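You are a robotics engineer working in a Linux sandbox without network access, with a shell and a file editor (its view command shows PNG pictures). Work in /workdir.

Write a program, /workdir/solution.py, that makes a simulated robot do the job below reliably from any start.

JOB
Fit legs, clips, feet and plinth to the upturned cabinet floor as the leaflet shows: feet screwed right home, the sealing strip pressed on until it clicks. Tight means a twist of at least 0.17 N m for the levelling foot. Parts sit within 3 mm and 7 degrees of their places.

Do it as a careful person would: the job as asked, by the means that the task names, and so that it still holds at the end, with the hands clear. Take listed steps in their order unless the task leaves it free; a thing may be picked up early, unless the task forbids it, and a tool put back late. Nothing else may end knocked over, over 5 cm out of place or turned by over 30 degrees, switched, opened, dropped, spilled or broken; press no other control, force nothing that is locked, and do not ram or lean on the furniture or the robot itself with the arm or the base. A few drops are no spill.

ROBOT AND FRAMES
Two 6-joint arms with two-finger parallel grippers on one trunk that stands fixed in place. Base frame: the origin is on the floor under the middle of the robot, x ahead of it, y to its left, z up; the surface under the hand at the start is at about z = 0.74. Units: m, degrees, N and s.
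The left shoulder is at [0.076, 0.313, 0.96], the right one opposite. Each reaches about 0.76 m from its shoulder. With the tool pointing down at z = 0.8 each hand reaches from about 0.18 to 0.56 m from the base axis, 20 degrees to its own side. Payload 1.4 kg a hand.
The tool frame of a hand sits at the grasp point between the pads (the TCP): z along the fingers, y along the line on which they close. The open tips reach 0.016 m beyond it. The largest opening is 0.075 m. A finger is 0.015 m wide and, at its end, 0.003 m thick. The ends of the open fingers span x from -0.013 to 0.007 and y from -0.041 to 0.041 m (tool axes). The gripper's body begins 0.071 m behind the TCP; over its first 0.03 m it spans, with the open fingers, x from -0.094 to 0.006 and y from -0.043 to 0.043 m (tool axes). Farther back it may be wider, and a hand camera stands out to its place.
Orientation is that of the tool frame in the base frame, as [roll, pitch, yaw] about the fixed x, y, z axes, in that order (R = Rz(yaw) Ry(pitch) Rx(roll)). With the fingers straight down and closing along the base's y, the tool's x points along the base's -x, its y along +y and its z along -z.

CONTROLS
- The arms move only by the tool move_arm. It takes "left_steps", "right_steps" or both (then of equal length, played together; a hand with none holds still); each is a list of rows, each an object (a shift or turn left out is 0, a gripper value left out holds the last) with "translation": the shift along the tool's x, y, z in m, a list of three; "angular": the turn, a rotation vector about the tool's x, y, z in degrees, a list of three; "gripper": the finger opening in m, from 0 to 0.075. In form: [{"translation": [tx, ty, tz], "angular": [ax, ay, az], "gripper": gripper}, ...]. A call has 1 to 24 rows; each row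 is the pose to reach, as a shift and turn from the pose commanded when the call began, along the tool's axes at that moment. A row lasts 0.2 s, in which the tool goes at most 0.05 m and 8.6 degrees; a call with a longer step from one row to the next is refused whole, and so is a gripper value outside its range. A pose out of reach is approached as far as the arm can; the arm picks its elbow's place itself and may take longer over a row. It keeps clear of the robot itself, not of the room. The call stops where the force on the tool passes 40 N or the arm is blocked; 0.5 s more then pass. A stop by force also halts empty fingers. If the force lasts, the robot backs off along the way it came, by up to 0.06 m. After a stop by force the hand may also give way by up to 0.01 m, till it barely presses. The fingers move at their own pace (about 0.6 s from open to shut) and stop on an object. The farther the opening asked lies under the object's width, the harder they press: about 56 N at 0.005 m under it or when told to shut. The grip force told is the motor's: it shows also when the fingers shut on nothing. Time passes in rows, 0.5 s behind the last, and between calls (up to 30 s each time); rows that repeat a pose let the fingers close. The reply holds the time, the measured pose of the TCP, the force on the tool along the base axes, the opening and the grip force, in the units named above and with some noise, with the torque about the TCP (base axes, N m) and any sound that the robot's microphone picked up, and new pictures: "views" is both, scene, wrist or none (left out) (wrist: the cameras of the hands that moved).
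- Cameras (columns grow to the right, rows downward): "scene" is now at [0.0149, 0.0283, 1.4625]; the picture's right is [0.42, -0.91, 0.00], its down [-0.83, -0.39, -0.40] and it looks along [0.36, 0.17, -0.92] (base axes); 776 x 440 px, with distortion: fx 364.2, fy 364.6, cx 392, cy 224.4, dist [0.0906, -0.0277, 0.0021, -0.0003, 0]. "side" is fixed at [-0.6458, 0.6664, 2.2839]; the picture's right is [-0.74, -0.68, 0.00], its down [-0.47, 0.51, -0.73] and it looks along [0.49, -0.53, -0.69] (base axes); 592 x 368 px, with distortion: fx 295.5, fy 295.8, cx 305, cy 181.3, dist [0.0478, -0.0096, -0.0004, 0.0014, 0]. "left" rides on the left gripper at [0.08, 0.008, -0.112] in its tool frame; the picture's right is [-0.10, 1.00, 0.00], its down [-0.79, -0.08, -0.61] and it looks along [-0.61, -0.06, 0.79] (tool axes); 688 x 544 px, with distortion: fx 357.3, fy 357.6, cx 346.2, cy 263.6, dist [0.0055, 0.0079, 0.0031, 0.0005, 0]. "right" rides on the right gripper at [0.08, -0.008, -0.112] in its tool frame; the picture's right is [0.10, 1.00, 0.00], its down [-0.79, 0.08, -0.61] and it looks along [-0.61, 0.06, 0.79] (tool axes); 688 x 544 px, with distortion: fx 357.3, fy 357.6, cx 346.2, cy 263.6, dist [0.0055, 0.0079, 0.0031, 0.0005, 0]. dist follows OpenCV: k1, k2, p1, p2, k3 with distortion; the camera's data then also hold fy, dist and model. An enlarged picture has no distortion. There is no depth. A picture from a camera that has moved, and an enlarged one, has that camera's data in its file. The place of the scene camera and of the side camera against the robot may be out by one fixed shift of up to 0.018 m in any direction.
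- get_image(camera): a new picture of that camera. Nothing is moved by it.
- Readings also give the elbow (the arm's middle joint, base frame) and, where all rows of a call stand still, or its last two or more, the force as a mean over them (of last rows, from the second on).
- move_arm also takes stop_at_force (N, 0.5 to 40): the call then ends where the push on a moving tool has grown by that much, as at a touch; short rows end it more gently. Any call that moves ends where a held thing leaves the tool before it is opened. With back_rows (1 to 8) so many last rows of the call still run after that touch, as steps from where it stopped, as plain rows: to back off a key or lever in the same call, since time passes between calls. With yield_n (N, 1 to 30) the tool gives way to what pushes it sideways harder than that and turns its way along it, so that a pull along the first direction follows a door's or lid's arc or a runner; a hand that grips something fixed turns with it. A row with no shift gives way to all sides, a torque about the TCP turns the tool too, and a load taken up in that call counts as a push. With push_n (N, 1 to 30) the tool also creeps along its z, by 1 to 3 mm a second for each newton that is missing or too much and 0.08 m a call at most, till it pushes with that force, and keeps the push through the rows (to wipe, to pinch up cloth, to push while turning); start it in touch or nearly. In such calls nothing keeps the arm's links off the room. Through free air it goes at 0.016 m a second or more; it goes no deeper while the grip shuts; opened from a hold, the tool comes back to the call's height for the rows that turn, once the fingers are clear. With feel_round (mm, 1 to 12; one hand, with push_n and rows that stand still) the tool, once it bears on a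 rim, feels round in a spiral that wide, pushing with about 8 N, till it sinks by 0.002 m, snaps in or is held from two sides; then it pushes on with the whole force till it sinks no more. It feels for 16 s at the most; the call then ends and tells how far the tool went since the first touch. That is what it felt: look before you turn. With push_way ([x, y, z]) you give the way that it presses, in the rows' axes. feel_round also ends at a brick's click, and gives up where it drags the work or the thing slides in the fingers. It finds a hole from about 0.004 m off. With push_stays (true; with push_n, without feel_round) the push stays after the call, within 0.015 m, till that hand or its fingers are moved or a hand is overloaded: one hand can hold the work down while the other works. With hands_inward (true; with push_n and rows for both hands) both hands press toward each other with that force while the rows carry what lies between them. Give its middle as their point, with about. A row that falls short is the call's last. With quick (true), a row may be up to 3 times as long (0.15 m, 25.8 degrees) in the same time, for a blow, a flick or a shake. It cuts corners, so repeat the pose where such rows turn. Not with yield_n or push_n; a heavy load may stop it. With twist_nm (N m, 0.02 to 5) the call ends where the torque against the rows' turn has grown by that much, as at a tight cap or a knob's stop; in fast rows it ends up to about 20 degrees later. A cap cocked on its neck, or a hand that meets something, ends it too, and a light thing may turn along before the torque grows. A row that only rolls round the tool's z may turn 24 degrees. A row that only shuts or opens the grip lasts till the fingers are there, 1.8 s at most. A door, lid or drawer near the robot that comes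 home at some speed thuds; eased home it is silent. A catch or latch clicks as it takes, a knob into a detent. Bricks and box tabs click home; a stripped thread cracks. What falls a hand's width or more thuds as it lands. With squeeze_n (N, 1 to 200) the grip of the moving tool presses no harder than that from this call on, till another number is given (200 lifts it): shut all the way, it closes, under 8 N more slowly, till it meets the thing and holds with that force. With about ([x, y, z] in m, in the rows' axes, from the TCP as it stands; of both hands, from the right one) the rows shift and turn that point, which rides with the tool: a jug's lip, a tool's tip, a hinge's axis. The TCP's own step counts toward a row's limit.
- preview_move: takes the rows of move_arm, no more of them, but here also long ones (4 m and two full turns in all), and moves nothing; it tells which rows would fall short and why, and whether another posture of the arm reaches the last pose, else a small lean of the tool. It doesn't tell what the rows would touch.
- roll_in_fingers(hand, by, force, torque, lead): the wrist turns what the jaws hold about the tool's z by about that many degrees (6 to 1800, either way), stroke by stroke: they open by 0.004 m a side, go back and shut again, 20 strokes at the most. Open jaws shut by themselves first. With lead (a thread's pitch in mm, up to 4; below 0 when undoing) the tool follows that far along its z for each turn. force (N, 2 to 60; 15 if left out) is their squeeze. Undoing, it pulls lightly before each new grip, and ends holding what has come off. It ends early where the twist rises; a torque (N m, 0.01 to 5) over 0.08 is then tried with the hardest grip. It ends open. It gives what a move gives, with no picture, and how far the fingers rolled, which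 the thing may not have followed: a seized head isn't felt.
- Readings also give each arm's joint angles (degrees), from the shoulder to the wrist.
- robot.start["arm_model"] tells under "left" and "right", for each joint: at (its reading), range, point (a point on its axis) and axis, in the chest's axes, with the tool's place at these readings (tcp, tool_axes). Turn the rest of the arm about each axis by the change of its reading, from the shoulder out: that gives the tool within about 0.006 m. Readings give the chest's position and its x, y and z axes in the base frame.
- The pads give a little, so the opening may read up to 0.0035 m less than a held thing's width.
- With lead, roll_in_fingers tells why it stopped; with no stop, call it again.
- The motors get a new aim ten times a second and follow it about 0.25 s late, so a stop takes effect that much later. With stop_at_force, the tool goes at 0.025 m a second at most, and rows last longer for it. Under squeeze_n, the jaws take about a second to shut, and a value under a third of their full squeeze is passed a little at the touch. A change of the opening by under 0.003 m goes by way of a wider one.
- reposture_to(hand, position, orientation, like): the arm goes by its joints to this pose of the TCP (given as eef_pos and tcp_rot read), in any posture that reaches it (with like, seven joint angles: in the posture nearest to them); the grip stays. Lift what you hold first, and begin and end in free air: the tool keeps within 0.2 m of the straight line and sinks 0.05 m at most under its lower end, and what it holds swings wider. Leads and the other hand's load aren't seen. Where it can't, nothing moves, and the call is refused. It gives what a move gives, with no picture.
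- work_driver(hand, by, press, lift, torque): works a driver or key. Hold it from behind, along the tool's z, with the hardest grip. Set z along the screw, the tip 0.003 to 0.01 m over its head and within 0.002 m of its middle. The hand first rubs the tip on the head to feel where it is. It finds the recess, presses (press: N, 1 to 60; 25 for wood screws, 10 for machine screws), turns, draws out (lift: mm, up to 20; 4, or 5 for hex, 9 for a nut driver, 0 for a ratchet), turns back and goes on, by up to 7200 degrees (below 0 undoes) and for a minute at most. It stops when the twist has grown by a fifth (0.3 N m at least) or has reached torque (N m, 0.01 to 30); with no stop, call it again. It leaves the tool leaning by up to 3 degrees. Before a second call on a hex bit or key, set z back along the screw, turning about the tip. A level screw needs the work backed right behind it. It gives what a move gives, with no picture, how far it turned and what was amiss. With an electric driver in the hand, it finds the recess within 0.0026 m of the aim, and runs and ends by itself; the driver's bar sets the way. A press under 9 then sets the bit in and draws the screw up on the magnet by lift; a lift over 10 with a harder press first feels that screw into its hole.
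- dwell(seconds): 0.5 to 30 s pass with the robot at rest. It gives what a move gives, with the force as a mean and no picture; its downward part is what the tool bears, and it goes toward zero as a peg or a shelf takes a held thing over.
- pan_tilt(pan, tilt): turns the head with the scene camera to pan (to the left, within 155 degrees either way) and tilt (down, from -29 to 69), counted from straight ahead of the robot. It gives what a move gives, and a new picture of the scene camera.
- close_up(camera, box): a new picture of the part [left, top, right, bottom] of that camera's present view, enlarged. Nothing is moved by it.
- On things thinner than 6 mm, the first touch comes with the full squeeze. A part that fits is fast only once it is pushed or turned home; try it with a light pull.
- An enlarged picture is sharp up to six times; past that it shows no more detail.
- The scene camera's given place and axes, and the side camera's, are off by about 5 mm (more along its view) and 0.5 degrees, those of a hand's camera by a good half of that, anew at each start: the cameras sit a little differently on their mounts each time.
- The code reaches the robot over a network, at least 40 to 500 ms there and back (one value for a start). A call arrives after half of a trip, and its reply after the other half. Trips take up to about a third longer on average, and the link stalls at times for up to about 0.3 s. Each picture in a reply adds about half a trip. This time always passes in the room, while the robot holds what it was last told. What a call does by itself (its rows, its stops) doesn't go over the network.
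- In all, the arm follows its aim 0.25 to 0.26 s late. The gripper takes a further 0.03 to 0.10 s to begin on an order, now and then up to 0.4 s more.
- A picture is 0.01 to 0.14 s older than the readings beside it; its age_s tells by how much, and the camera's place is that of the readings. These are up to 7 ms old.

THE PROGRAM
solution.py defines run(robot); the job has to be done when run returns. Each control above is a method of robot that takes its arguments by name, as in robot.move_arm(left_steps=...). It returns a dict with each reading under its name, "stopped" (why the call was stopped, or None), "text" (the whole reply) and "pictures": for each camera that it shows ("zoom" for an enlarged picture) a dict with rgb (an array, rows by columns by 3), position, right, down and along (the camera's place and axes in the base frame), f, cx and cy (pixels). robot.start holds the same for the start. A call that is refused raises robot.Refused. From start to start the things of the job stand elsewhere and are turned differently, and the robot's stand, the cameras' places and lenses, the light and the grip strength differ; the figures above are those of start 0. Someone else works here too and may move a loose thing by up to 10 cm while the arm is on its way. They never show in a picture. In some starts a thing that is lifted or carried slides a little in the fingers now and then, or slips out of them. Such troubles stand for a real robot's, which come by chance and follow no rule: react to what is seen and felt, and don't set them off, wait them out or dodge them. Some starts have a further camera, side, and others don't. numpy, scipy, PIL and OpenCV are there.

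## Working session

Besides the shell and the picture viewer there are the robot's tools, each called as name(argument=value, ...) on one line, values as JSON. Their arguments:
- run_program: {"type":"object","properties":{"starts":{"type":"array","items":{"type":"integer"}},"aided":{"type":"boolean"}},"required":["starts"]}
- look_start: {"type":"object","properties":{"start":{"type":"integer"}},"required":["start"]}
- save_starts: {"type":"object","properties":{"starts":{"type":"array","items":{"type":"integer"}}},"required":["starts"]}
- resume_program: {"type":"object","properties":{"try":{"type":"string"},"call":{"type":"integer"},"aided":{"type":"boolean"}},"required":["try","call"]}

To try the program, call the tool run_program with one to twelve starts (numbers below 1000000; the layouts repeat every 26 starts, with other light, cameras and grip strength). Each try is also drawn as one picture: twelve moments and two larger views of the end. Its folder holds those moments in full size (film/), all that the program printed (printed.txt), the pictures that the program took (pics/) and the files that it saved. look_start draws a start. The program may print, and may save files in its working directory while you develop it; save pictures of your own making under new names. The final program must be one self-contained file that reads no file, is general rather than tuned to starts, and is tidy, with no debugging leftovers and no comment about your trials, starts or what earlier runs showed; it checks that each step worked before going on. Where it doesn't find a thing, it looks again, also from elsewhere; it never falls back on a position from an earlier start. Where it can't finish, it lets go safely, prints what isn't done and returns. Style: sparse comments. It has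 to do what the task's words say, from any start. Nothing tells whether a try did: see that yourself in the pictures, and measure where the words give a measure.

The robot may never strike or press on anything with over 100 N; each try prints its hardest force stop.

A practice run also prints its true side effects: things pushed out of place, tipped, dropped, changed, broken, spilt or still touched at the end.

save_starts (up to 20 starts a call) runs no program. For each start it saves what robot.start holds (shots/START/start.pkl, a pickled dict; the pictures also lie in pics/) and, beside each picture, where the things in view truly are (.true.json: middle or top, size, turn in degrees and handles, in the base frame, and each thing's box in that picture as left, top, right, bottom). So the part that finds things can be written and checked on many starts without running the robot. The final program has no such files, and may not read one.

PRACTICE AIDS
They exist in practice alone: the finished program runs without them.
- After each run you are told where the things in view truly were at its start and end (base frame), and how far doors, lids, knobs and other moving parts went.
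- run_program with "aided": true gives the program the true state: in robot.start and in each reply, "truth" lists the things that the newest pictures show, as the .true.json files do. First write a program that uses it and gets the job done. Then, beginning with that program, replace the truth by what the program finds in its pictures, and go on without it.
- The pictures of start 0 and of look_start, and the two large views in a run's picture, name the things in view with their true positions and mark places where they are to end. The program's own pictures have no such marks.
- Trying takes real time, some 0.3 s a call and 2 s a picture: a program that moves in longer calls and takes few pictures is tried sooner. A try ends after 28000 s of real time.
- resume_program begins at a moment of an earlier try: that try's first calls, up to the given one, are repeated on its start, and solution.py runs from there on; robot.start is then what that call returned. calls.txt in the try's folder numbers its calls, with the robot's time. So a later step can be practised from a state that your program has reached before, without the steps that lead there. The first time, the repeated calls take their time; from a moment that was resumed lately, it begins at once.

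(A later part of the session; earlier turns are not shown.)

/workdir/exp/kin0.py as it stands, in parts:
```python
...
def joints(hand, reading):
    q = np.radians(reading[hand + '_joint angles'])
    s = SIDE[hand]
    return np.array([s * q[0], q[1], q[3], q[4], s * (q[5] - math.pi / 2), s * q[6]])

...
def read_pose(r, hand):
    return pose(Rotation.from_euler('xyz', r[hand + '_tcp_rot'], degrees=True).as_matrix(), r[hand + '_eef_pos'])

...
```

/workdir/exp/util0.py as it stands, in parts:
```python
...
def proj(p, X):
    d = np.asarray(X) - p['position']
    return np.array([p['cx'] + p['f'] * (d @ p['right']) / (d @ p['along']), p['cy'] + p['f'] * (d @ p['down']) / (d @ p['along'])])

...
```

View /workdir/out/a.png

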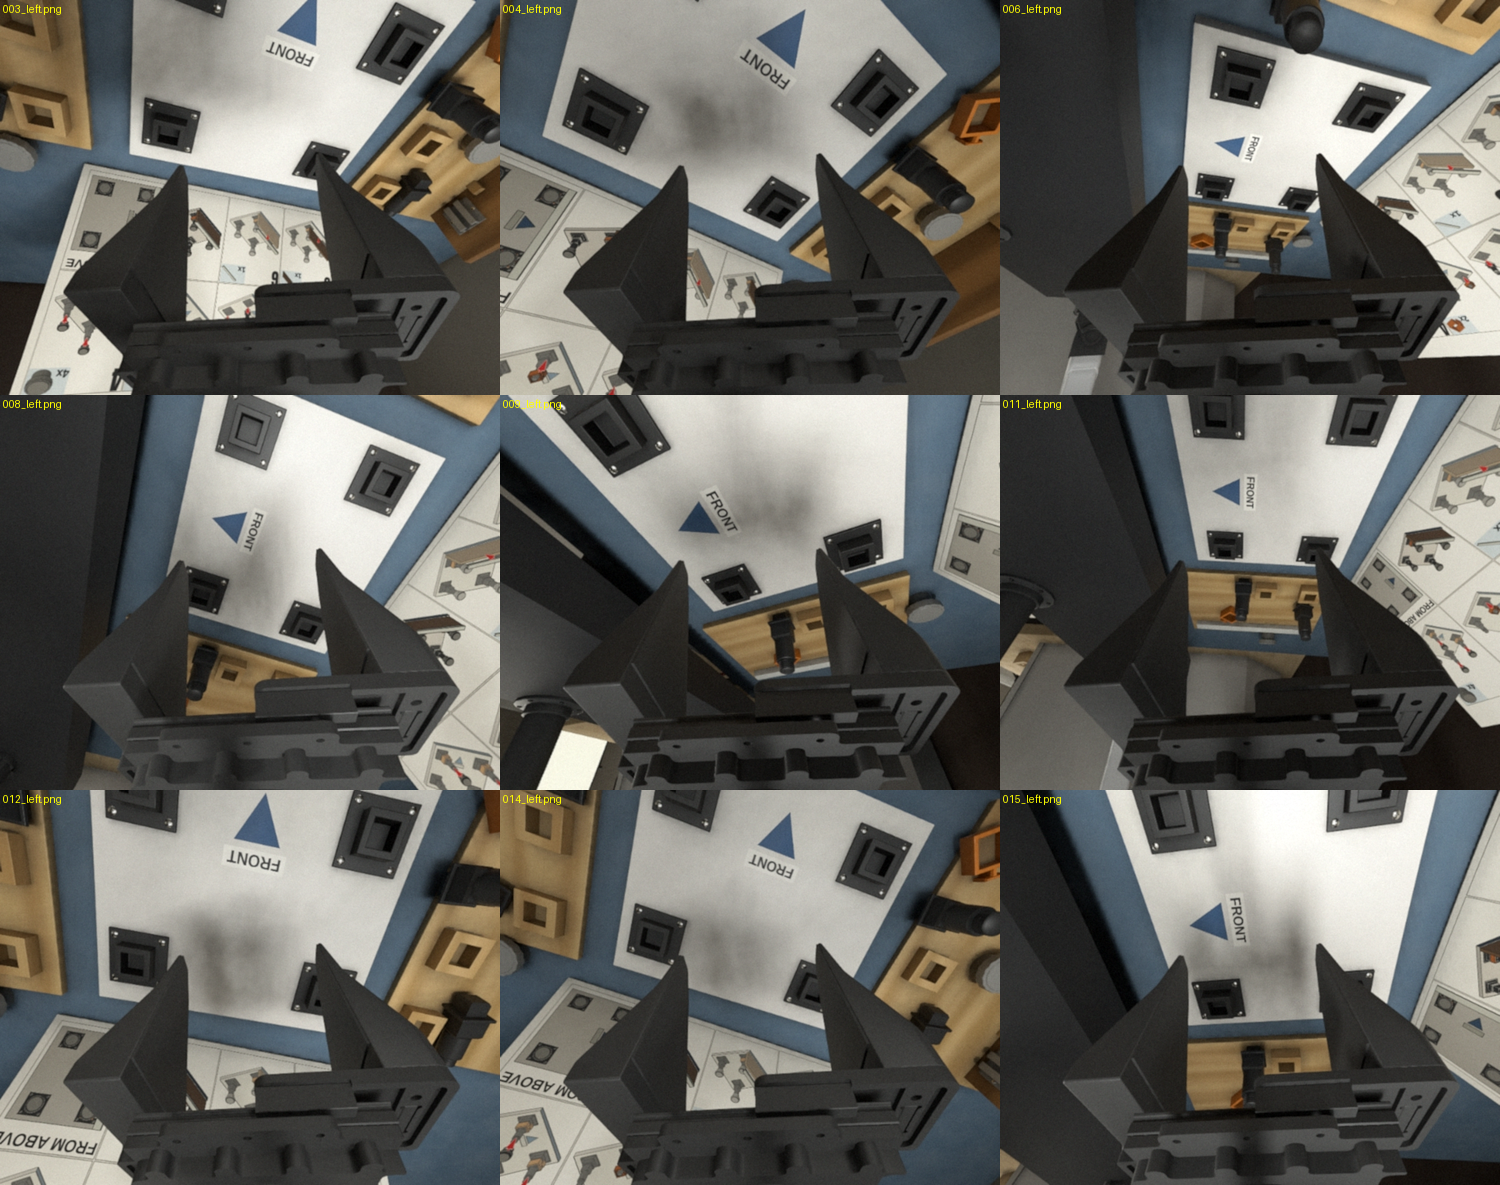

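```bash
cd /workdir && cat > tools/rect.py <<'EOF'
import sys; sys.path.insert(0,'/workdir/exp')
from base0 import *
import pickle
def load(run):
    L=pickle.load(open(f'/workdir/runs/{run}/log.pkl','rb'))
    for e in L:
        for p in e['pictures'].values():
            if 'jpg' in p: p['rgb']=cv2.imdecode(p.pop('jpg'),1)[...,::-1].copy()
    return L
if __name__=='__main__':
    L=load('004_start5')
    p=L[5-0]['pictures'].get('zoom') if L[5]['tag']=='cabinet floor' else L[4]['pictures']['zoom']
    print([e['tag'] for e in L][:7])
    K=np.array([[p['f'],0,p['cx']],[0,p['f'],p['cy']],[0,0,1]])
    uv=np.array([[933.5-776,291],[1285-776,421],[1384-776,152],[1071.5-776,54]],float)
    X=np.array([[-.15,-.135,.018],[.15,-.135,.018],[.15,.135,.018],[-.15,.135,.018]])
    ok,rv,tv=cv2.solvePnP(X,uv,K,None); R=cv2.Rodrigues(rv)[0]
    print(-R.T@tv.ravel(), cv2.projectPoints(X,rv,tv,K,None)[0].reshape(-1,2)-uv)
    outs=[]
    for z in (0.021,0.038):
        s=2.5
        g=np.mgrid[-150:150:1/s,-160:160:1/s]
        P=np.stack([g[1],-g[0],np.full_like(g[0],z*1000)],-1)/1000
        q=cv2.projectPoints(P.reshape(-1,3),rv,tv,K,None)[0].reshape(*g[0].shape,2).astype(np.float32)
        im=cv2.remap(p['rgb'],q[...,0],q[...,1],cv2.INTER_CUBIC); im=(255*(im/255.)**.7).astype(np.uint8)
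        for k in range(-150,151,10):
            c=(255,0,0) if k%50==0 else (0,200,255)
            for j in range(-150,151,10): cv2.circle(im,(int((k+160)*s),int((j+150)*s)),1,c if j%50 else (255,0,0),-1)
        outs.append(im)
    cv2.imwrite('/workdir/out/a.png',np.hstack(outs)[...,::-1])
EOF
python3 tools/rect.py
```

```text
['start', '', '', 'scene', 'cabinet floor', 'cabinet leg', 'plinth clip']
[ 0.1705666  -0.42526932  0.73121901] [[-0.1713702   0.31463566]
 [ 0.01246596 -0.29288577]
 [-0.0176335   0.20216709]
 [ 0.19976968 -0.21648695]]
```

View /workdir/out/a.png

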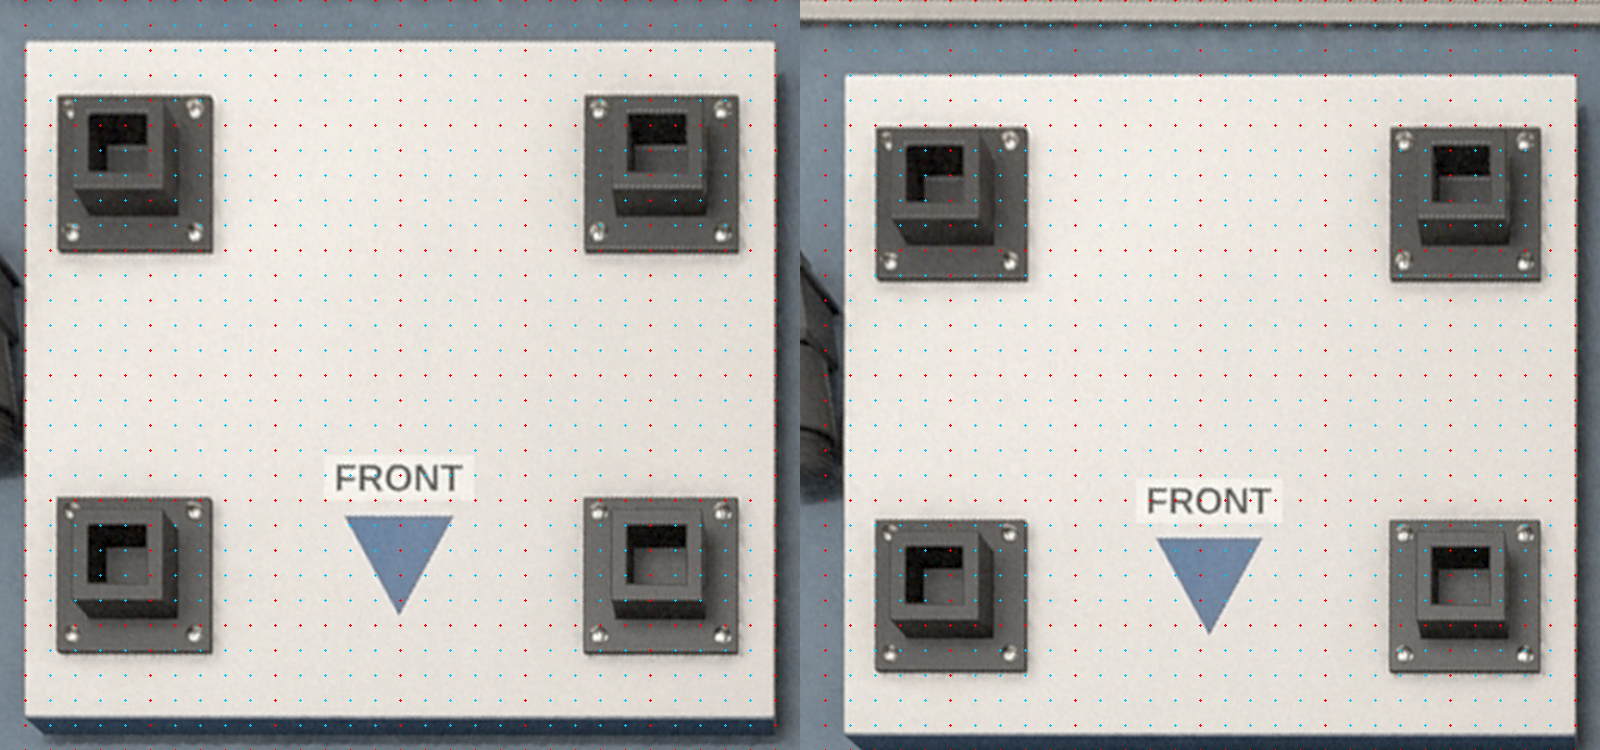

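```bash
cd /workdir && cat > src/geo.py <<'EOF'
import itertools
import math

import cv2
import numpy as np
from scipy.spatial import ConvexHull
from scipy.spatial.transform import Rotation

cv2.setNumThreads(1)

MM = 0.001
UP = np.array([0.0, 0.0, 1.0])


# ---------------------------------------------------------------- geometry

def unit(v):
    v = np.asarray(v, float)
    return v / (np.linalg.norm(v, axis=-1, keepdims=True) + 1e-12)


def rot(vector):
    return cv2.Rodrigues(np.array(vector, float))[0]


def rot_vector(R):
    return Rotation.from_matrix(R).as_rotvec()


def rx(degrees):
    return rot([math.radians(degrees), 0, 0])


def ry(degrees):
    return rot([0, math.radians(degrees), 0])


def rz(degrees):
    return rot([0, 0, math.radians(degrees)])


def pose(R=None, p=(0, 0, 0)):
    T = np.eye(4)
    if R is not None:
        T[:3, :3] = R
    T[:3, 3] = p
    return T


def at(x=0.0, y=0.0, z=0.0):
    return pose(None, (x * MM, y * MM, z * MM))


def inv(T):
    return pose(T[:3, :3].T, -T[:3, :3].T @ T[:3, 3])


def apply(T, points):
    return np.asarray(points) @ T[:3, :3].T + T[:3, 3]


def shifted(T, shift):
    return pose(T[:3, :3], T[:3, 3] + shift)


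def twist(A, B):
    """Turn and shift from pose A to pose B, in A's axes."""
    D = inv(A) @ B
    return np.concatenate([rot_vector(D[:3, :3]), D[:3, 3]])


def twisted(T, step):
    return T @ pose(rot(step[:3]), step[3:])


def gap(A, B):
    """Distance (m) and angle (degrees) between two poses."""
    step = twist(A, B)
    return float(np.linalg.norm(step[3:])), math.degrees(np.linalg.norm(step[:3]))


def blend(A, B, share):
    return twisted(A, share * twist(A, B))


def angle(a, b):
    return math.degrees(math.acos(np.clip(unit(a) @ unit(b), -1, 1)))


def heading(v):
    return math.degrees(math.atan2(v[1], v[0]))


def align(a, b):
    """The least turn that takes direction a to direction b."""
    return rot(unit(np.cross(a, b)) * math.radians(angle(a, b)))


def weights(turn, shift):
    """Information matrix for spreads in degrees and mm, one or three of each."""
    spread = np.concatenate([np.radians(np.broadcast_to(turn, 3)), np.broadcast_to(shift, 3) * MM])
    return np.diag(spread ** -2.0)

EOF
cat > src/shape.py <<'EOF'

# ---------------------------------------------------------------- shapes

FACES = 18
BLACK, WHITE, BLUE, WOOD, BROWN, ORANGE, GREY, PALE, STEEL, ROBOT, TABLE, UNKNOWN = range(12)


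class Shape:
    """Convex solids, given in mm, and the edges by which they are found in pictures."""

    def __init__(self, spacing=4.0):
        self.spacing = spacing
        self.solids, self.lines, self.barrels = [], [], []

    def solid(self, material, corners):
        self.solids.append((material, np.asarray(corners, float) * MM))

    def line(self, a, b):
        a, b = np.asarray(a, float), np.asarray(b, float)
        count = int(np.clip(np.linalg.norm(b - a) / self.spacing + 0.37, 1, 30))
        for share in (np.arange(count) + 0.75) / (count + 0.5):
            self.lines.append(np.concatenate([(a + share * (b - a)) * MM, unit(b - a)]))

    def outline(self, x, y, z):
        corners = np.array(list(itertools.product(x, y, z)), float)
        for i, j in itertools.combinations(range(8), 2):
            if i ^ j in (1, 2, 4):
                self.line(corners[i], corners[j])

    def block(self, material, x, y, z):
        self.solid(material, list(itertools.product(x, y, z)))

    def box(self, material, x, y, z):
        self.block(material, x, y, z)
        self.outline(x, y, z)

    def square(self, material, side, z, cx=0.0, cy=0.0):
        self.box(material, (cx - side / 2, cx + side / 2), (cy - side / 2, cy + side / 2), z)

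    def collar(self, material, outer, inner, z, cx=0.0, cy=0.0):
        a, b = outer / 2, inner / 2
        for s in (-1, 1):
            self.block(material, (cx + s * b, cx + s * a), (cy - a, cy + a), z)
            self.block(material, (cx - b, cx + b), (cy + s * b, cy + s * a), z)
        for h in (a, b):
            self.outline((cx - h, cx + h), (cy - h, cy + h), z)

    def circle(self, diameter, z):
        count = int(diameter * math.pi / self.spacing + 0.37)
        for t in np.arange(count) * 2 * math.pi / count:
            c, s = math.cos(t), math.sin(t)
            self.lines.append(np.array([c * diameter / 2 * MM, s * diameter / 2 * MM, z * MM, -s, c, 0]))

    def cylinder(self, material, diameter, z):
        r = diameter / 2 * 1.01
        self.solid(material, [(r * math.cos(t), r * math.sin(t), h)
                              for t in np.arange(16) * math.pi / 8 for h in z])
        for h in z:
            self.circle(diameter, h)
        count = max(1, int((z[1] - z[0]) / self.spacing * 1.5))
        for share in (np.arange(count) + 0.5) / count:
            self.barrels += [(side * diameter / 2 * MM, (z[0] + share * (z[1] - z[0])) * MM) for side in (-1, 1)]

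    def done(self):
        self.planes = np.zeros((len(self.solids), FACES, 4))
        self.planes[:, :, 3] = -1.0
        for planes, (_, corners) in zip(self.planes, self.solids):
            faces = ConvexHull(corners).equations
            faces = faces[np.unique(faces.round(5) + 0.0, axis=0, return_index=True)[1]]
            planes[:len(faces)] = faces
        self.materials = np.array([material for material, _ in self.solids])
        self.centres = np.array([(c.min(0) + c.max(0)) / 2 for _, c in self.solids])
        self.radii = np.array([np.linalg.norm(np.ptp(c, axis=0)) / 2 for _, c in self.solids])
        self.corners = np.concatenate([c for _, c in self.solids])
        self.middle = (self.corners.min(0) + self.corners.max(0)) / 2
        self.radius = np.linalg.norm(self.corners - self.middle, axis=1).max()
        self.lines = np.array(self.lines).reshape(-1, 6)
        self.barrels = np.array(self.barrels).reshape(-1, 2)
        return self

    def edges(self, eye):
        """Points and directions of the edges, with the contours seen from the eye."""
        if not len(self.barrels):
            return self.lines
        r, z = self.barrels.T
        t = math.atan2(eye[1], eye[0]) + np.sign(r) * np.arccos(np.minimum(abs(r) / (math.hypot(*eye[:2]) + 1e-9), 1))
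        contour = np.stack([abs(r) * np.cos(t), abs(r) * np.sin(t), z, 0 * z, 0 * z, 0 * z + 1], 1)
        return np.concatenate([self.lines, contour])


class Frame:
    """A pose that rides on its parent; a fit pulls it toward its prior by its weight."""

    def __init__(self, local, parent=None, shape=None, name=''):
        self.local, self.parent, self.shape, self.name = local, parent, shape, name
        self.expect(weights(30, 100))

    @property
    def pose(self):
        return self.local if self.parent is None else self.parent.pose @ self.local

    @property
    def middle(self):
        return apply(self.pose, self.shape.middle)

    def put(self, T, parent=None):
        self.parent = parent
        self.local = T if parent is None else inv(parent.pose) @ T

    def expect(self, weight):
        self.prior, self.weight = self.local, weight

    def rides(self, other):
        return self is other or (self.parent is not None and self.parent.rides(other))


class Solids:
    """The solids of some bodies as they stand now, for rays and distances."""

    def __init__(self, bodies):
        planes, centres = [], []
        for body in bodies:
            T = body.pose
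            planes.append(body.shape.planes @ inv(T))
            centres.append(apply(T, body.shape.centres))
        self.planes, self.centres = np.concatenate(planes), np.concatenate(centres)
        self.radii = np.concatenate([b.shape.radii for b in bodies])
        self.materials = np.concatenate([b.shape.materials for b in bodies] + [[UNKNOWN]])
        self.owner = np.concatenate([[i] * len(b.shape.radii) for i, b in enumerate(bodies)] + [[-1]])

    def cast(self, eye, rays):
        """Distance, solid and face normal where each unit ray first hits."""
        toward = self.centres - eye
        reach = np.sqrt(np.maximum((toward ** 2).sum(1) - self.radii ** 2, 0))
        ray, solid = np.nonzero(rays @ toward.T >= np.where(reach > 0, reach, -9))
        height = (self.planes[:, :, :3] @ eye + self.planes[:, :, 3])[solid]
        slope = (self.planes[solid, :, :3] @ rays[ray][:, :, None])[:, :, 0] + 1e-12
        t = -height / slope
        enter = np.where(slope < 0, t, -np.inf)
        face, first = enter.argmax(1), enter.max(1)
        hit = np.flatnonzero((first < np.where(slope > 0, t, np.inf).min(1)) & (first > 0))
        hit = hit[np.argsort(-first[hit])]
        depth, which, normal = np.full(len(rays), 9.0), np.full(len(rays), -1), np.zeros((len(rays), 3))
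        depth[ray[hit]], which[ray[hit]] = first[hit], solid[hit]
        normal[ray[hit]] = self.planes[solid[hit], face[hit], :3]
        return depth, which, normal

    def distance(self, points, limit):
        """A lower bound of each point's distance from the solids, capped at limit."""
        out = np.full(len(points), limit)
        low, high = points.min(0), points.max(0)
        near = np.linalg.norm(np.clip(self.centres, low, high) - self.centres, axis=1) < self.radii + limit
        for planes, centre, radius in zip(self.planes[near], self.centres[near], self.radii[near]):
            some = np.flatnonzero(((points - centre) ** 2).sum(1) < (radius + limit) ** 2)
            if len(some):
                planes = planes[planes[:, :3].any(1)]
                out[some] = np.minimum(out[some], (planes[:, :3] @ points[some].T + planes[:, 3:]).max(0))
        return out

EOF
cat > src/vision.py <<'EOF'

# ---------------------------------------------------------------- fitting shapes to pictures

# Log brightness, red against green and blue against green of each material, under white light.
TONES = np.array([
    [-1.45, 0.00, 0.00], [0.00, 0.00, 0.00], [-0.80, -0.20, 0.25], [-0.45, 0.25, -0.48],
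    [-1.00, 0.42, -0.42], [-0.80, 0.70, -0.75], [-0.55, 0.00, 0.02], [-0.25, 0.00, 0.02],
    [-0.75, 0.00, 0.02], [-1.40, 0.00, 0.00], [-0.80, -0.20, 0.20], [-0.70, 0.00, 0.00]])
EMPHASIS = np.array([1.0, 2.0, 2.0])


def tones(rgb):
    log = np.log(np.maximum(rgb, 0) + np.float32(14))
    r, g, b = log[..., 0], log[..., 1], log[..., 2]
    return np.stack([(r + g + b) / 3, r - g, b - g], -1)


def camera_pose(picture):
    u, _, v = np.linalg.svd(np.stack([picture['right'], picture['down'], picture['along']], 1))
    return pose(u @ v, picture['position'])


class View:
    """An undistorted picture taken by the camera whose pose is the given frame."""

    def __init__(self, picture, frame):
        self.frame = frame
        self.f = np.array([picture['f'], picture.get('fy', picture['f'])], float)
        self.c = np.array([picture['cx'], picture['cy']], float) - 0.5
        self.rgb = np.ascontiguousarray(picture['rgb'])
        self.size = np.array(self.rgb.shape[1::-1])
        if 'dist' in picture:
            K = np.array([[self.f[0], 0, self.c[0]], [0, self.f[1], self.c[1]], [0, 0, 1]])
            grid = cv2.initUndistortRectifyMap(K, np.array(picture['dist'], float), None, K,
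                                               tuple(self.size), cv2.CV_32FC1)
            self.rgb = cv2.remap(self.rgb, *grid, cv2.INTER_CUBIC, borderMode=cv2.BORDER_REPLICATE)
        self.smooth = cv2.GaussianBlur(self.rgb.astype(np.float32), (0, 0), 0.6)

    def project(self, points):
        q = apply(inv(self.frame.pose), points)
        return q[..., :2] / np.maximum(q[..., 2:], 0.01) * self.f + self.c, q[..., 2]

    def rays(self, pixels):
        q = (np.asarray(pixels, float) - self.c) / self.f
        return unit(np.concatenate([q, np.ones_like(q[..., :1])], -1) @ self.frame.pose[:3, :3].T)

    def ground(self, pixels, z):
        eye, rays = self.frame.pose[:3, 3], self.rays(pixels)
        return eye + rays * (z - eye[2]) / np.minimum(rays[..., 2:], -1e-3)

    def inside(self, pixels, margin=3):
        return ((pixels > margin) & (pixels < self.size - 1 - margin)).all(-1)

    def sees(self, body):
        q = apply(inv(self.frame.pose), body.middle)
        return (abs(q[:2] - (self.size / 2 - self.c) / self.f * q[2])
                < self.size / 2 / self.f * q[2] + 1.6 * body.shape.radius).all()


def lookup(image, pixels):
    flat = pixels.reshape(len(pixels), -1, 2).astype(np.float32)
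    out = cv2.remap(image, flat, None, cv2.INTER_LINEAR, borderMode=cv2.BORDER_REPLICATE)
    return out.reshape(pixels.shape[:-1] + image.shape[2:])


class Edges:
    """The edge points of a body that a view should show, and the change of tone across each."""

    def __init__(self, view, body, bodies, solids, most=260):
        self.view, self.body = view, body
        T, eye = body.pose, view.frame.pose[:3, 3]
        lines = body.shape.edges(apply(inv(T), eye))
        points = apply(T, lines[:, :3])
        pixels, depth = view.project(points)
        along = view.project(points + MM * lines[:, 3:] @ T[:3, :3].T)[0] - pixels
        keep = np.flatnonzero(view.inside(pixels) & (depth > 0.04)
                              & (np.linalg.norm(along, axis=1) > 0.25 * MM * view.f[0] / np.maximum(depth, 0.01)))
        keep = keep[np.linspace(0, len(keep) - 1, min(len(keep), 3 * most)).astype(int)]
        normal = unit(along[keep] @ np.array([[0.0, 1], [-1, 0]]))
        span = np.maximum(1.0, 0.45 * MM * view.f[0] / depth[keep])[:, None]
        rays = view.rays(np.concatenate([pixels[keep] - span * normal, pixels[keep] + span * normal]))
        far, solid, face = (a.reshape(2, len(keep), *a.shape[1:]) for a in solids.cast(eye, rays))
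        hits = eye + rays.reshape(2, -1, 3) * far[..., None]
        own = ((solids.owner[solid] == bodies.index(body))
               & (abs(((hits - points[keep]) * face).sum(-1)) < 0.6 * MM)
               & (np.linalg.norm(hits - points[keep], axis=-1) < 0.012))
        behind = far > np.linalg.norm(points[keep] - eye, axis=1) - 0.002
        material = solids.materials[solid]
        change = (TONES[material[1]] - TONES[material[0]]) * EMPHASIS
        strong = (np.linalg.norm(change, axis=1) > 0.3) & (material != UNKNOWN).all(0)
        crease = ((face[0] * face[1]).sum(1) < 0.7) | (abs(far[0] - far[1]) > 0.02)
        good = np.flatnonzero(own.any(0) & (own | behind).all(0) & (strong | crease))
        good = good[np.linspace(0, len(good) - 1, min(len(good), most)).astype(int)]
        self.local, self.normal = lines[keep[good], :3], normal[good]
        self.change, self.strong, self.materials = change[good], strong[good], material[:, good]
        self.found, self.trust = pixels[keep[good]], np.zeros(len(good))

    def pixels(self):
        return self.view.project(apply(self.body.pose, self.local))[0]

    def agreement(self, seen, change):
        """How well a change of tone seen across an edge bears out the expected one, from 0 to 1."""
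        size = np.linalg.norm(change, axis=-1) + 1e-6
        along = (seen * change).sum(-1) / size
        cosine = along / (np.linalg.norm(seen, axis=-1) + 1e-6)
        return np.clip(along / np.minimum(0.45 * size, 0.5), 0, 1) * np.clip(cosine / 0.6, 0, 1)

    def match(self, radius):
        """Finds the picture's edge near each point, within radius pixels."""
        if not len(self.local):
            return
        steps = np.arange(-math.ceil(radius) - 3, math.ceil(radius) + 4.0)
        middle = self.pixels()
        track = middle[:, None] + steps[None, :, None] * self.normal[:, None]
        side = 1.2 * (self.normal @ np.array([[0.0, 1], [-1, 0]]))[:, None]
        profile = sum(lookup(self.view.smooth, track + k * side) for k in (-1, 0, 1)) / 3
        slope = np.linalg.norm(profile[:, 4:-2] - profile[:, 2:-4], axis=-1)
        before = np.linalg.norm(profile[:, 3:-3] - profile[:, 1:-5], axis=-1)
        after = np.linalg.norm(profile[:, 5:-1] - profile[:, 3:-3], axis=-1)
        tone = tones(profile) * EMPHASIS.astype(np.float32)
        seen = tone[:, 5:-1] - tone[:, 1:-5]
        plain = 0.5 * np.clip((np.linalg.norm(seen, axis=-1) - 0.06) / 0.2, 0, 1)
        alike = (self.materials[0] == self.materials[1])[:, None]
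        plain = np.where(alike & (np.linalg.norm(seen[..., 1:], axis=-1) > 0.25 + 0.5 * abs(seen[..., 0])), 0, plain)
        score = np.where(self.strong[:, None], self.agreement(seen, self.change[:, None]), plain)
        score = score * ((slope >= before) & (slope > after) & (slope > 4)) * self.view.inside(track[:, 3:-3], 2)
        best = (score * np.exp(-0.7 * (steps[3:-3] / radius) ** 2)).argmax(1)
        pick = np.arange(len(best)), best
        fine = 0.5 * (before[pick] - after[pick]) / (before[pick] + after[pick] - 2 * slope[pick] - 1e-6)
        self.found = middle + (steps[3:-3][best] + np.clip(fine, -0.5, 0.5))[:, None] * self.normal
        self.trust = score[pick]

    def misses(self):
        return ((self.found - self.pixels()) * self.normal).sum(1)

    def rows(self, free):
        """How each point moves across its edge with the free frames."""
        C = self.view.frame.pose
        points = apply(self.body.pose, self.local)
        q = apply(inv(C), points)
        n = self.normal * self.view.f / q[:, 2:]
        pull = np.concatenate([n, -(n * q[:, :2]).sum(1, keepdims=True) / q[:, 2:]], 1) @ C[:3, :3].T
        J = np.zeros((len(points), 6 * len(free)))
        for i, frame in enumerate(free):
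            sign = int(self.body.rides(frame)) - int(self.view.frame.rides(frame))
            if sign:
                T = frame.pose
                J[:, 6 * i:6 * i + 3] = sign * np.cross(points - T[:3, 3], pull) @ T[:3, :3]
                J[:, 6 * i + 3:6 * i + 6] = sign * pull @ T[:3, :3]
        return J


def trace(views, targets, bodies, most=260):
    solids = Solids(bodies)
    traced = [Edges(view, body, bodies, solids, most) for view in views for body in targets if view.sees(body)]
    return [edges for edges in traced if len(edges.local)]


def fit(views, targets, bodies, free, radii=(8, 4, 2.5, 2), most=260):
    """Moves the free frames till the targets' edges lie on those of the pictures."""
    for radius in radii:
        traced = trace(views, targets, bodies, most)
        for edges in traced:
            edges.match(radius)
        for width in (0.6, 0.4, 0.3):
            H, b = np.zeros((6 * len(free),) * 2), np.zeros(6 * len(free))
            for edges in traced:
                miss, J = edges.misses(), edges.rows(free)
                w = edges.trust / (1 + (miss / (width * radius)) ** 2) ** 2 / max(1.0, 0.4 * radius) ** 2
                H += J.T @ (J * w[:, None])
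                b += J.T @ (w * miss)
            for i, frame in enumerate(free):
                own = slice(6 * i, 6 * i + 6)
                H[own, own] += frame.weight
                b[own] += frame.weight @ twist(frame.local, frame.prior)
            for frame, step in zip(free, np.linalg.solve(H, b).reshape(-1, 6)):
                frame.local = twisted(frame.local, step)
    spread = np.linalg.inv(H)
    for i, frame in enumerate(free):
        frame.spread = spread[6 * i:6 * i + 6, 6 * i:6 * i + 6]
    return traced


def support(traced, body=None, within=1.3):
    """The share of the clear edge points that the pictures bear out, and their number."""
    hits = [(edges.trust * (abs(edges.misses()) < within))[edges.strong] > 0.3
            for edges in traced if body is None or edges.body is body]
    hits = np.concatenate(hits) if hits else np.zeros(0)
    return hits.sum() / max(len(hits), 1), len(hits)


def search(view, traced, reach, turns=(0,)):
    """The shift (pixels) and turn (degrees) of the traced edges that the picture bears out best."""
    pixels, normal, change = (np.concatenate(part) for part in zip(*[
        (e.pixels()[e.strong], e.normal[e.strong], e.change[e.strong]) for e in traced]))
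    if len(pixels) < 8:
        return np.zeros(2), 0, np.zeros(2)
    some = np.linspace(0, len(pixels) - 1, min(len(pixels), 220)).astype(int)
    pixels, normal, change = pixels[some], normal[some], change[some].astype(np.float32)
    step = max(2.0, reach / 13)
    tone = cv2.GaussianBlur(tones(view.smooth) * EMPHASIS.astype(np.float32), (0, 0), 0.4 * step)
    grid = np.arange(-reach, reach + 0.1, step)
    shifts = np.array([s for s in itertools.product(grid, grid) if math.hypot(*s) <= reach])
    middle, best = pixels.mean(0), []
    for turn in turns:
        R = rz(turn)[:2, :2]
        spots = (middle + (pixels - middle) @ R.T)[:, None] + shifts
        across = (0.8 * step * normal @ R.T)[:, None]
        seen = lookup(tone, spots + across) - lookup(tone, spots - across)
        score = (traced[0].agreement(seen, change[:, None]) * view.inside(spots)).mean(0)
        score = score - 0.04 * (shifts ** 2).sum(1) / reach ** 2
        best.append((score.max(), turn, score.argmax()))
    _, turn, index = max(best)
    return shifts[index], turn, middle

EOF
cat > exp/shapes0.py <<'EOF'
def floor_shape(p):
    s = Shape(6)
    s.box(WHITE, (-150, 150), (-134.7, 135), (0, p['t']))
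    s.block(BLUE, (-150, 150), (-135, -134.7), (0, p['t']-0.05))
    tri = [(-p['tw'], p['ty']), (p['tw'], p['ty']), (0, p['tt'])]
    s.solid(BLUE, [(x, y, z) for x, y in tri for z in (p['t'] - 1, p['t'] + 0.2)])
    for a, b in zip(tri, tri[1:] + tri[:1]): s.line((*a, p['t'] + 0.2), (*b, p['t'] + 0.2))
    for x in (-p['sx'], p['sx']):
        for y in (-p['sy'], p['sy']):
            s.square(BLACK, p['plate'], (p['t'], p['pz']), x, y)
            s.collar(BLACK, p['boss'], p['hole'], (p['pz'], p['bz']), x, y)
    return s.done()
FLOOR_P = dict(t=18, tw=21, ty=-55, tt=-95, sx=105, sy=80, plate=60, pz=22, boss=35, hole=23, bz=38)
def table_shape():
    s = Shape(); s.block(TABLE, (0, 1200), (-600, 900), (-30, 0)); return s.done()
def finger_shape(p, sg):
    s = Shape(5)
    V = [(p['x1'], 0, p['zt']), (p['x0'], 0, p['zt']), (p['x1'], 3, p['zt']), (p['x0'], 3, p['zt']),
         (p['b1'], 0, p['zb']), (p['b0'], 0, p['zb']), (p['c1'], p['cy'], p['zb']), (p['c0'], p['cy'], p['zb'])]
    s.solid(ROBOT, [(x, sg * y, z) for x, y, z in V])
    return s.done()
EOF
cat > exp/lib.py <<'EOF'
import os,sys
os.environ['OMP_NUM_THREADS']=os.environ['OPENBLAS_NUM_THREADS']='1'
for f in ['src/geo.py','src/shape.py','src/vision.py','exp/kin0.py','exp/shapes0.py']:
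    exec(compile(open('/workdir/'+f).read(),'/workdir/'+f,'exec'))
import pickle,time,glob,json
np.set_printoptions(precision=3,suppress=True,linewidth=170)
def load(run):
    L=pickle.load(open(glob.glob(f'/workdir/runs/{run}/log.pkl')[0],'rb'))
    for e in L:
        for p in e['pictures'].values():
            if 'jpg' in p: p['rgb']=cv2.imdecode(p.pop('jpg'),1)[...,::-1].copy()
    return L
def draw(view,traced,scale=1,gamma=0.7):
    im=(255*(view.rgb/255.)**gamma).astype(np.uint8)
    im=cv2.resize(im,None,fx=scale,fy=scale,interpolation=cv2.INTER_CUBIC)
    for e in traced:
        if e.view is not view: continue
        ok=(e.trust>0.15)&(abs(e.misses())<1.3)
        for p,o,s in zip(e.pixels(),ok,e.strong):
            q=((p+0.5)*scale-0.5)*16
            cv2.circle(im,(int(q[0]),int(q[1])),18,((0,255,0) if s else (0,200,255)) if o else ((255,0,0) if s else (255,0,255)),-1,cv2.LINE_AA,4)
    return im
def tile(ims,cols,name,w=None):
    if w: ims=[cv2.resize(i,(w,int(i.shape[0]*w/i.shape[1])),interpolation=cv2.INTER_AREA) for i in ims]
    h=max(i.shape[0] for i in ims); w=max(i.shape[1] for i in ims)
    S=np.zeros((h*((len(ims)+cols-1)//cols),w*cols,3),np.uint8)
    for k,i in enumerate(ims): S[(k//cols)*h:(k//cols)*h+i.shape[0],(k%cols)*w:(k%cols)*w+i.shape[1]]=i
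    cv2.imwrite('/workdir/out/'+name+'.png',S[...,::-1])
def truth_pose(t,shape):
    R=rz(t['yaw']); return pose(R,np.array(t['centre'])-R@shape.middle)
EOF
python3 - <<'EOF'
exec(open('/workdir/exp/lib.py').read())
L=load('005_start7')
# back-project finger corners on the inner face
for h,pts in (('left',[(250,227),(256,232),(257,420),(92,397),(440,210),(446,214),(630,395),(485,390)]),):
    d=pickle.load(open('/workdir/shots/0/start.pkl','rb'))
    v=View(d['pictures'][h],Frame(inv(read_pose(d,h))@camera_pose(d['pictures'][h])))
    print(v.frame.pose)
    for p in pts:
        r=v.rays(p); e=v.frame.pose[:3,3]; y=0.0375*np.sign(r[1]); print(p,(e+r*(y-e[1])/r[1])*1000, (e+r*(-0.071-e[2])/r[2])*1000)
tile([cv2.resize((255*(d['pictures'][h]['rgb'][180:]/255.)**.55).astype(np.uint8),None,fx=2,fy=2,interpolation=cv2.INTER_CUBIC) for h in ('left',)],1,'a')
EOF
```

```text
[[-0.097 -0.788 -0.608  0.079]
 [ 0.995 -0.076 -0.06   0.008]
 [ 0.001 -0.611  0.792 -0.112]
 [ 0.     0.     0.     1.   ]]
(250, 227) [  8.481 -37.5     8.472] [ 55.253  -7.793 -71.   ]
(256, 232) [  2.939 -37.5    13.428] [ 54.393  -7.186 -71.   ]
(257, 420) [-43.617 -37.5   -42.765] [  6.496 -19.146 -71.   ]
(92, 397) [ 32.165 -37.5   -80.221] [ 18.49  -50.536 -71.   ]
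(440, 210) [ 7.228 37.5   11.422] [ 55.414  17.529 -71.   ]
(446, 214) [10.853 37.5    2.008] [ 54.737  18.351 -71.   ]
(630, 395) [ 37.967  37.5   -87.965] [  8.814  58.538 -71.   ]
(485, 390) [-12.53   37.5   -54.868] [ 13.394  29.064 -71.   ]
```

View /workdir/out/a.png

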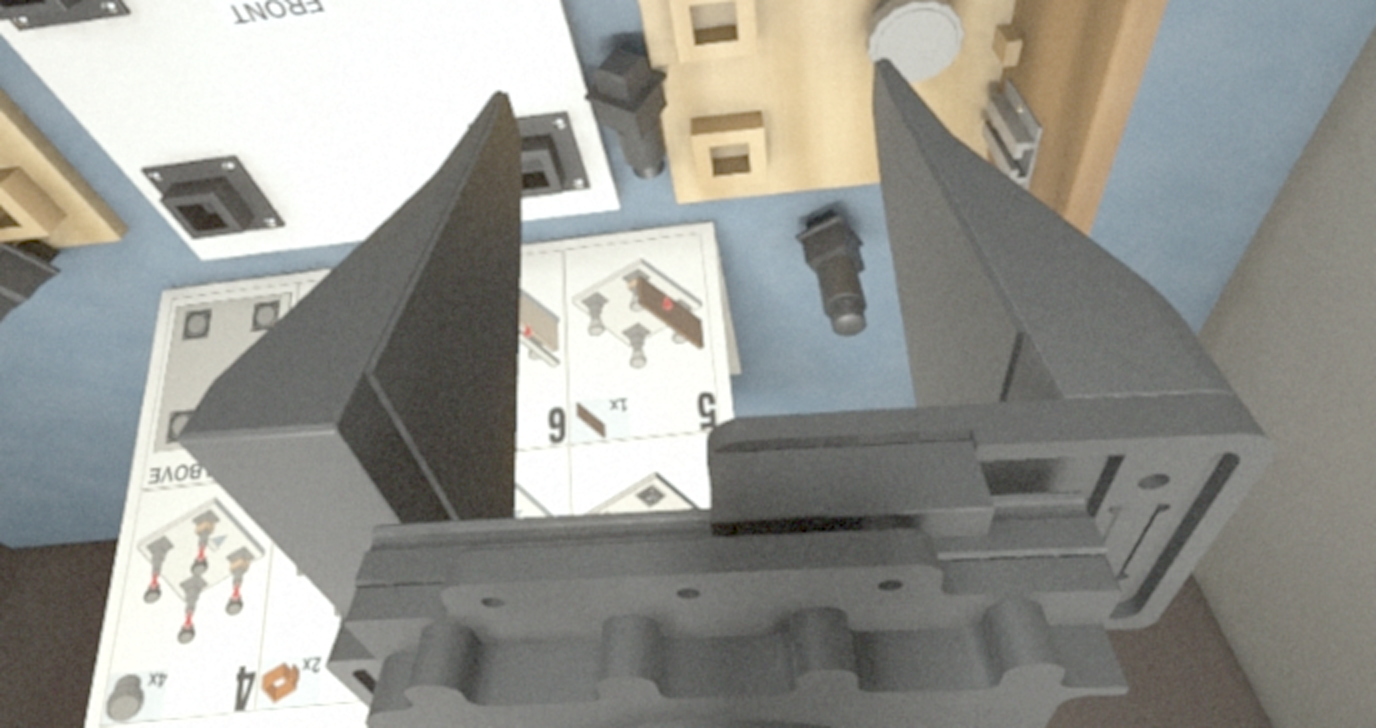

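```bash
cd /workdir && cat >> exp/shapes0.py <<'EOF'
FING_P = dict(x1=8, x0=-10, zt=16, b1=10, b0=-65, zb=-68, c1=10, c0=-65, cy=25)
def body_shape():
    s = Shape(); s.block(ROBOT, (-94, 10), (-62, 62), (-110, -66)); return s.done()
def cal_fit(L, FP=FLOOR_P):
    F=[t for t in L[0]['truth'] if t['name']=='cabinet floor'][0]
    sh=floor_shape(FP); floor=Frame(truth_pose(F,sh),None,sh); table=Frame(at(0,0,740),None,table_shape())
    out=[]
    for e in L:
        if not e['tag'].startswith('cal_') or not e['pictures']: continue
        h=e['tag'][4:]; p=e['pictures'][h]
        T=read_pose(e,h); C=camera_pose(p); cam=Frame(C)
        M=inv(C)@T; w=e[h+'_width']*500
        bodies=[floor,table,Frame(M,cam,body_shape())]+[Frame(M@at(0,s*w,0),cam,finger_shape(FING_P,s)) for s in (-1,1)]
        v=View(p,cam)
        tr=trace([v],[floor],bodies)
        sft,turn,mid=search(v,tr,50,(-6,-3,0,3,6))
        r0,r1=v.rays(mid),v.rays(mid+sft)
        R=rot(-r0*math.radians(turn))@align(r1,r0)
        cam.local=pose(R@C[:3,:3],C[:3,3]); cam.expect(weights(5,15))
        tr=fit([v],[floor],bodies,[cam],(12,8,5,3,2,2),500)
        out.append(dict(e=e,h=h,v=v,tr=tr,cam=cam,C=C,T=T,sup=support(tr),bodies=bodies))
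    return out
EOF
python3 - <<'EOF'
exec(open('/workdir/exp/lib.py').read())
L=load('005_start7')
t0=time.time(); O=cal_fit(L); print((time.time()-t0)/len(O))
for o in O:
    Tt=o['cam'].pose@inv(o['C'])@o['T']; s=twist(o['T'],Tt)
    print(o['h'],np.degrees(joints(o['h'],o['e'])).round(0),np.degrees(s[:3]).round(1),(s[3:]*1e3).round(1),'%.2f %d'%o['sup'], (np.sqrt(np.diag(o['cam'].spread))[3:]*1e3).round(2))
tile([draw(o['v'],o['tr'])[:400] for o in O[:4]],2,'a')
EOF
```

```text
0.09874886936611599
left [-36.  16.  93.  67.  -8. -65.] [-3.3  0.3  2.8] [-5.8  7.4  2.8] 0.91 211 [0.91 0.7  0.32]
left [-22.  18. 101.  62.   1. -66.] [-3.5  0.1  2.3] [-5.   4.3  1.1] 0.84 220 [0.64 0.53 0.19]
left [  7. -21. 128.  66.  19.  72.] [2.7 2.3 1.2] [0.3 1.3 4.7] 0.87 254 [0.74 0.65 0.31]
left [-35.  14.  95.  78.  -3.  26.] [0.1 3.3 2.5] [ 3.7 11.9 -2.1] 0.93 243 [1.09 0.88 0.3 ]
left [-23.   7. 114.  53.  13.  80.] [2.9 2.2 1.7] [6.3 0.9 2. ] 0.98 188 [0.77 0.57 0.21]
left [ -7.  -4. 101.  79.  17.  70.] [2.8 2.5 1.5] [3.4 3.3 2.6] 0.97 226 [0.99 0.81 0.37]
left [-17.  32.  84.  73.   9. -37.] [-3.   1.6  1.9] [-3.8  4.7 -1.7] 0.87 194 [0.71 0.67 0.23]
left [-16.  32.  75.  83.  11. -45.] [-3.2  1.2  2. ] [-2.9  3.6 -1.1] 0.82 214 [0.9  0.91 0.32]
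left [-33.  12. 107.  61.   0.  54.] [2.  2.8 1.9] [9.  7.3 0.2] 0.88 176 [0.97 0.57 0.23]
left [-16.  12.  93.  75.   8. -61.] [-3.6  0.6  2.4] [-4.3  3.6  2.8] 0.88 233 [1.09 0.97 0.33]
left [-15.   6.  96.  75.   8. -89.] [-3.5 -1.1  2.1] [-4.1  1.6  4.4] 0.94 210 [1.33 1.08 0.4 ]
left [-28.   2. 118.  47.   3.  19.] [-0.1  3.8  1.9] [4.6 9.2 2. ] 0.94 225 [0.67 0.48 0.18]
left [-23.   6.  94.  80.   1.  25.] [0.3 3.4 2.4] [ 1.7  7.8 -0.2] 0.95 261 [1.13 0.99 0.26]
left [ -15.   12.   90.   79.   16. -110.] [-2.5 -2.5  1.5] [-5.2  1.4  4.9] 0.83 231 [1.3  1.2  0.38]
left [-14.  20.  88.  81.  13. -35.] [-3.1  1.8  1.4] [-4.3  3.4 -1.9] 0.87 250 [0.91 0.97 0.29]
left [ -8.   6. 111.  55.  20.  68.] [2.7 2.6 1.2] [3.5 2.  3.3] 0.97 208 [0.6  0.45 0.25]
left [-25.  -1. 112.  65.   5.  72.] [2.6 2.2 2. ] [6.9 3.9 1.7] 0.91 223 [0.82 0.65 0.26]
left [-29.  13.  90.  75.  -3. -67.] [-3.4  0.3  2.7] [-6.7  6.2  2.4] 0.97 229 [1.05 0.86 0.32]
left [ -32.   14.   88.   79.   -3. -105.] [-2.9 -2.2  2.4] [-8.2  0.1  4.3] 0.94 232 [1.09 0.83 0.28]
left [-27.  -0. 108.  69.   1.  22.] [0.1 3.7 2.5] [3.5 9.2 0.3] 0.94 259 [0.97 0.83 0.23]
left [ -7.   6. 116.  59.  21. -66.] [-3.9  0.2  1.3] [-2.2  0.8  2.9] 0.93 234 [0.69 0.81 0.21]
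left [-24.   8.  89.  81.   1.  26.] [0.4 3.5 2.1] [2.7 9.5 0.3] 0.96 254 [1.25 1.04 0.3 ]
left [ -22.    6.  107.   67.    7. -101.] [-3.4 -2.2  1.7] [-5.7 -0.8  3.4] 0.93 201 [0.97 0.82 0.31]
left [-20.  -1. 111.  62.   0.   9.] [-0.5  3.6  2.3] [1.5 7.4 1.8] 0.95 244 [0.83 0.79 0.26]
left [-51.  22. 103.  64. -21.  50.] [0.9 3.  3.1] [10.1  9.7  0.8] 0.89 209 [0.69 0.75 0.23]
left [-19.  -4. 113.  66.   4.  31.] [0.6 3.6 2.2] [3.  8.2 0.9] 0.86 248 [0.88 0.74 0.23]
left [-12.   9. 116.  55.  18. -79.] [-3.8 -0.6  1.2] [-4.2  1.1  2.9] 0.89 217 [0.68 0.69 0.19]
left [-10.  17.  99.  64.  19. -79.] [-3.5 -0.6  1.5] [-2.1  1.8  3.8] 0.83 231 [0.86 0.83 0.25]
right [ 36.  41.  69.  68. -29.  96.] [-0.8 -1.4  0.8] [ 1.4 -2.1  0.3] 0.90 207 [0.89 1.19 0.46]
right [ 36.  49.  59.  73. -27. 100.] [-1.1 -1.3  0.8] [ 1.3 -1.8  0.3] 0.88 177 [0.85 1.08 0.43]
right [56. 27. 88. 43.  1.  6.] [ 1.  -0.6  1. ] [ 5.   1.3 -0. ] 0.89 243 [0.61 0.47 0.17]
right [ 52.  47.  46.  82.  -9. -50.] [1.3 0.3 1.2] [1.  2.8 0.4] 0.89 225 [0.79 0.59 0.22]
right [ 51.  29.  63.  76.  -3. -21.] [ 0.8 -0.1  1. ] [ 1.3  3.2 -0. ] 0.93 266 [1.04 0.8  0.27]
right [60. 49. 50. 70.  2. -2.] [ 0.9 -0.4  1.1] [3.2 1.9 1. ] 0.93 225 [0.71 0.5  0.21]
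right [ 42.  32.  71.  68. -14. -66.] [1.  0.6 1.3] [ 2.6  2.1 -0.9] 0.94 259 [0.88 0.61 0.25]
right [63. 39. 65. 55.  7. 13.] [ 1.  -0.6  1. ] [4.5 2.7 0.3] 0.92 223 [0.78 0.47 0.23]
right [ 41.  11.  97.  55. -17. -43.] [1.3 0.2 1.2] [ 2.7  1.6 -2.1] 0.82 252 [0.88 0.59 0.32]
right [ 53.  44.  58.  67. -12. -42.] [1.1 0.1 1. ] [2.4 3.  0.5] 0.95 197 [0.62 0.45 0.23]
right [ 43.  48.  54.  72. -18. -65.] [1.  0.6 1.3] [ 4.   1.2 -1.3] 0.86 249 [0.65 0.47 0.18]
right [ 40.  42.  67.  63. -22.  68.] [-0.  -1.3  0.7] [-0.5 -3.3  0.4] 0.86 223 [0.71 0.85 0.31]
right [ 42.  33.  80.  55. -20. 106.] [-0.6 -1.2  1.2] [-0.8 -0.8 -0.2] 0.88 209 [0.86 0.95 0.33]
right [55. 29. 84. 49. -5.  4.] [ 1.1 -0.5  1.2] [4.5 0.1 0.6] 0.91 245 [0.58 0.5  0.17]
right [59. 39. 64. 68. -2.  6.] [ 1.  -0.7  1.2] [3.3 1.2 1.2] 0.89 255 [0.65 0.63 0.19]
right [ 54.  34.  60.  75.  -2. -14.] [ 1.1 -0.2  1.2] [1.9 2.8 0.4] 0.92 265 [0.89 0.7  0.23]
right [ 47.  43.  48.  79.  -7. -45.] [1.3 0.2 1.1] [ 1.5  3.3 -0.6] 0.89 252 [0.97 0.66 0.23]
```

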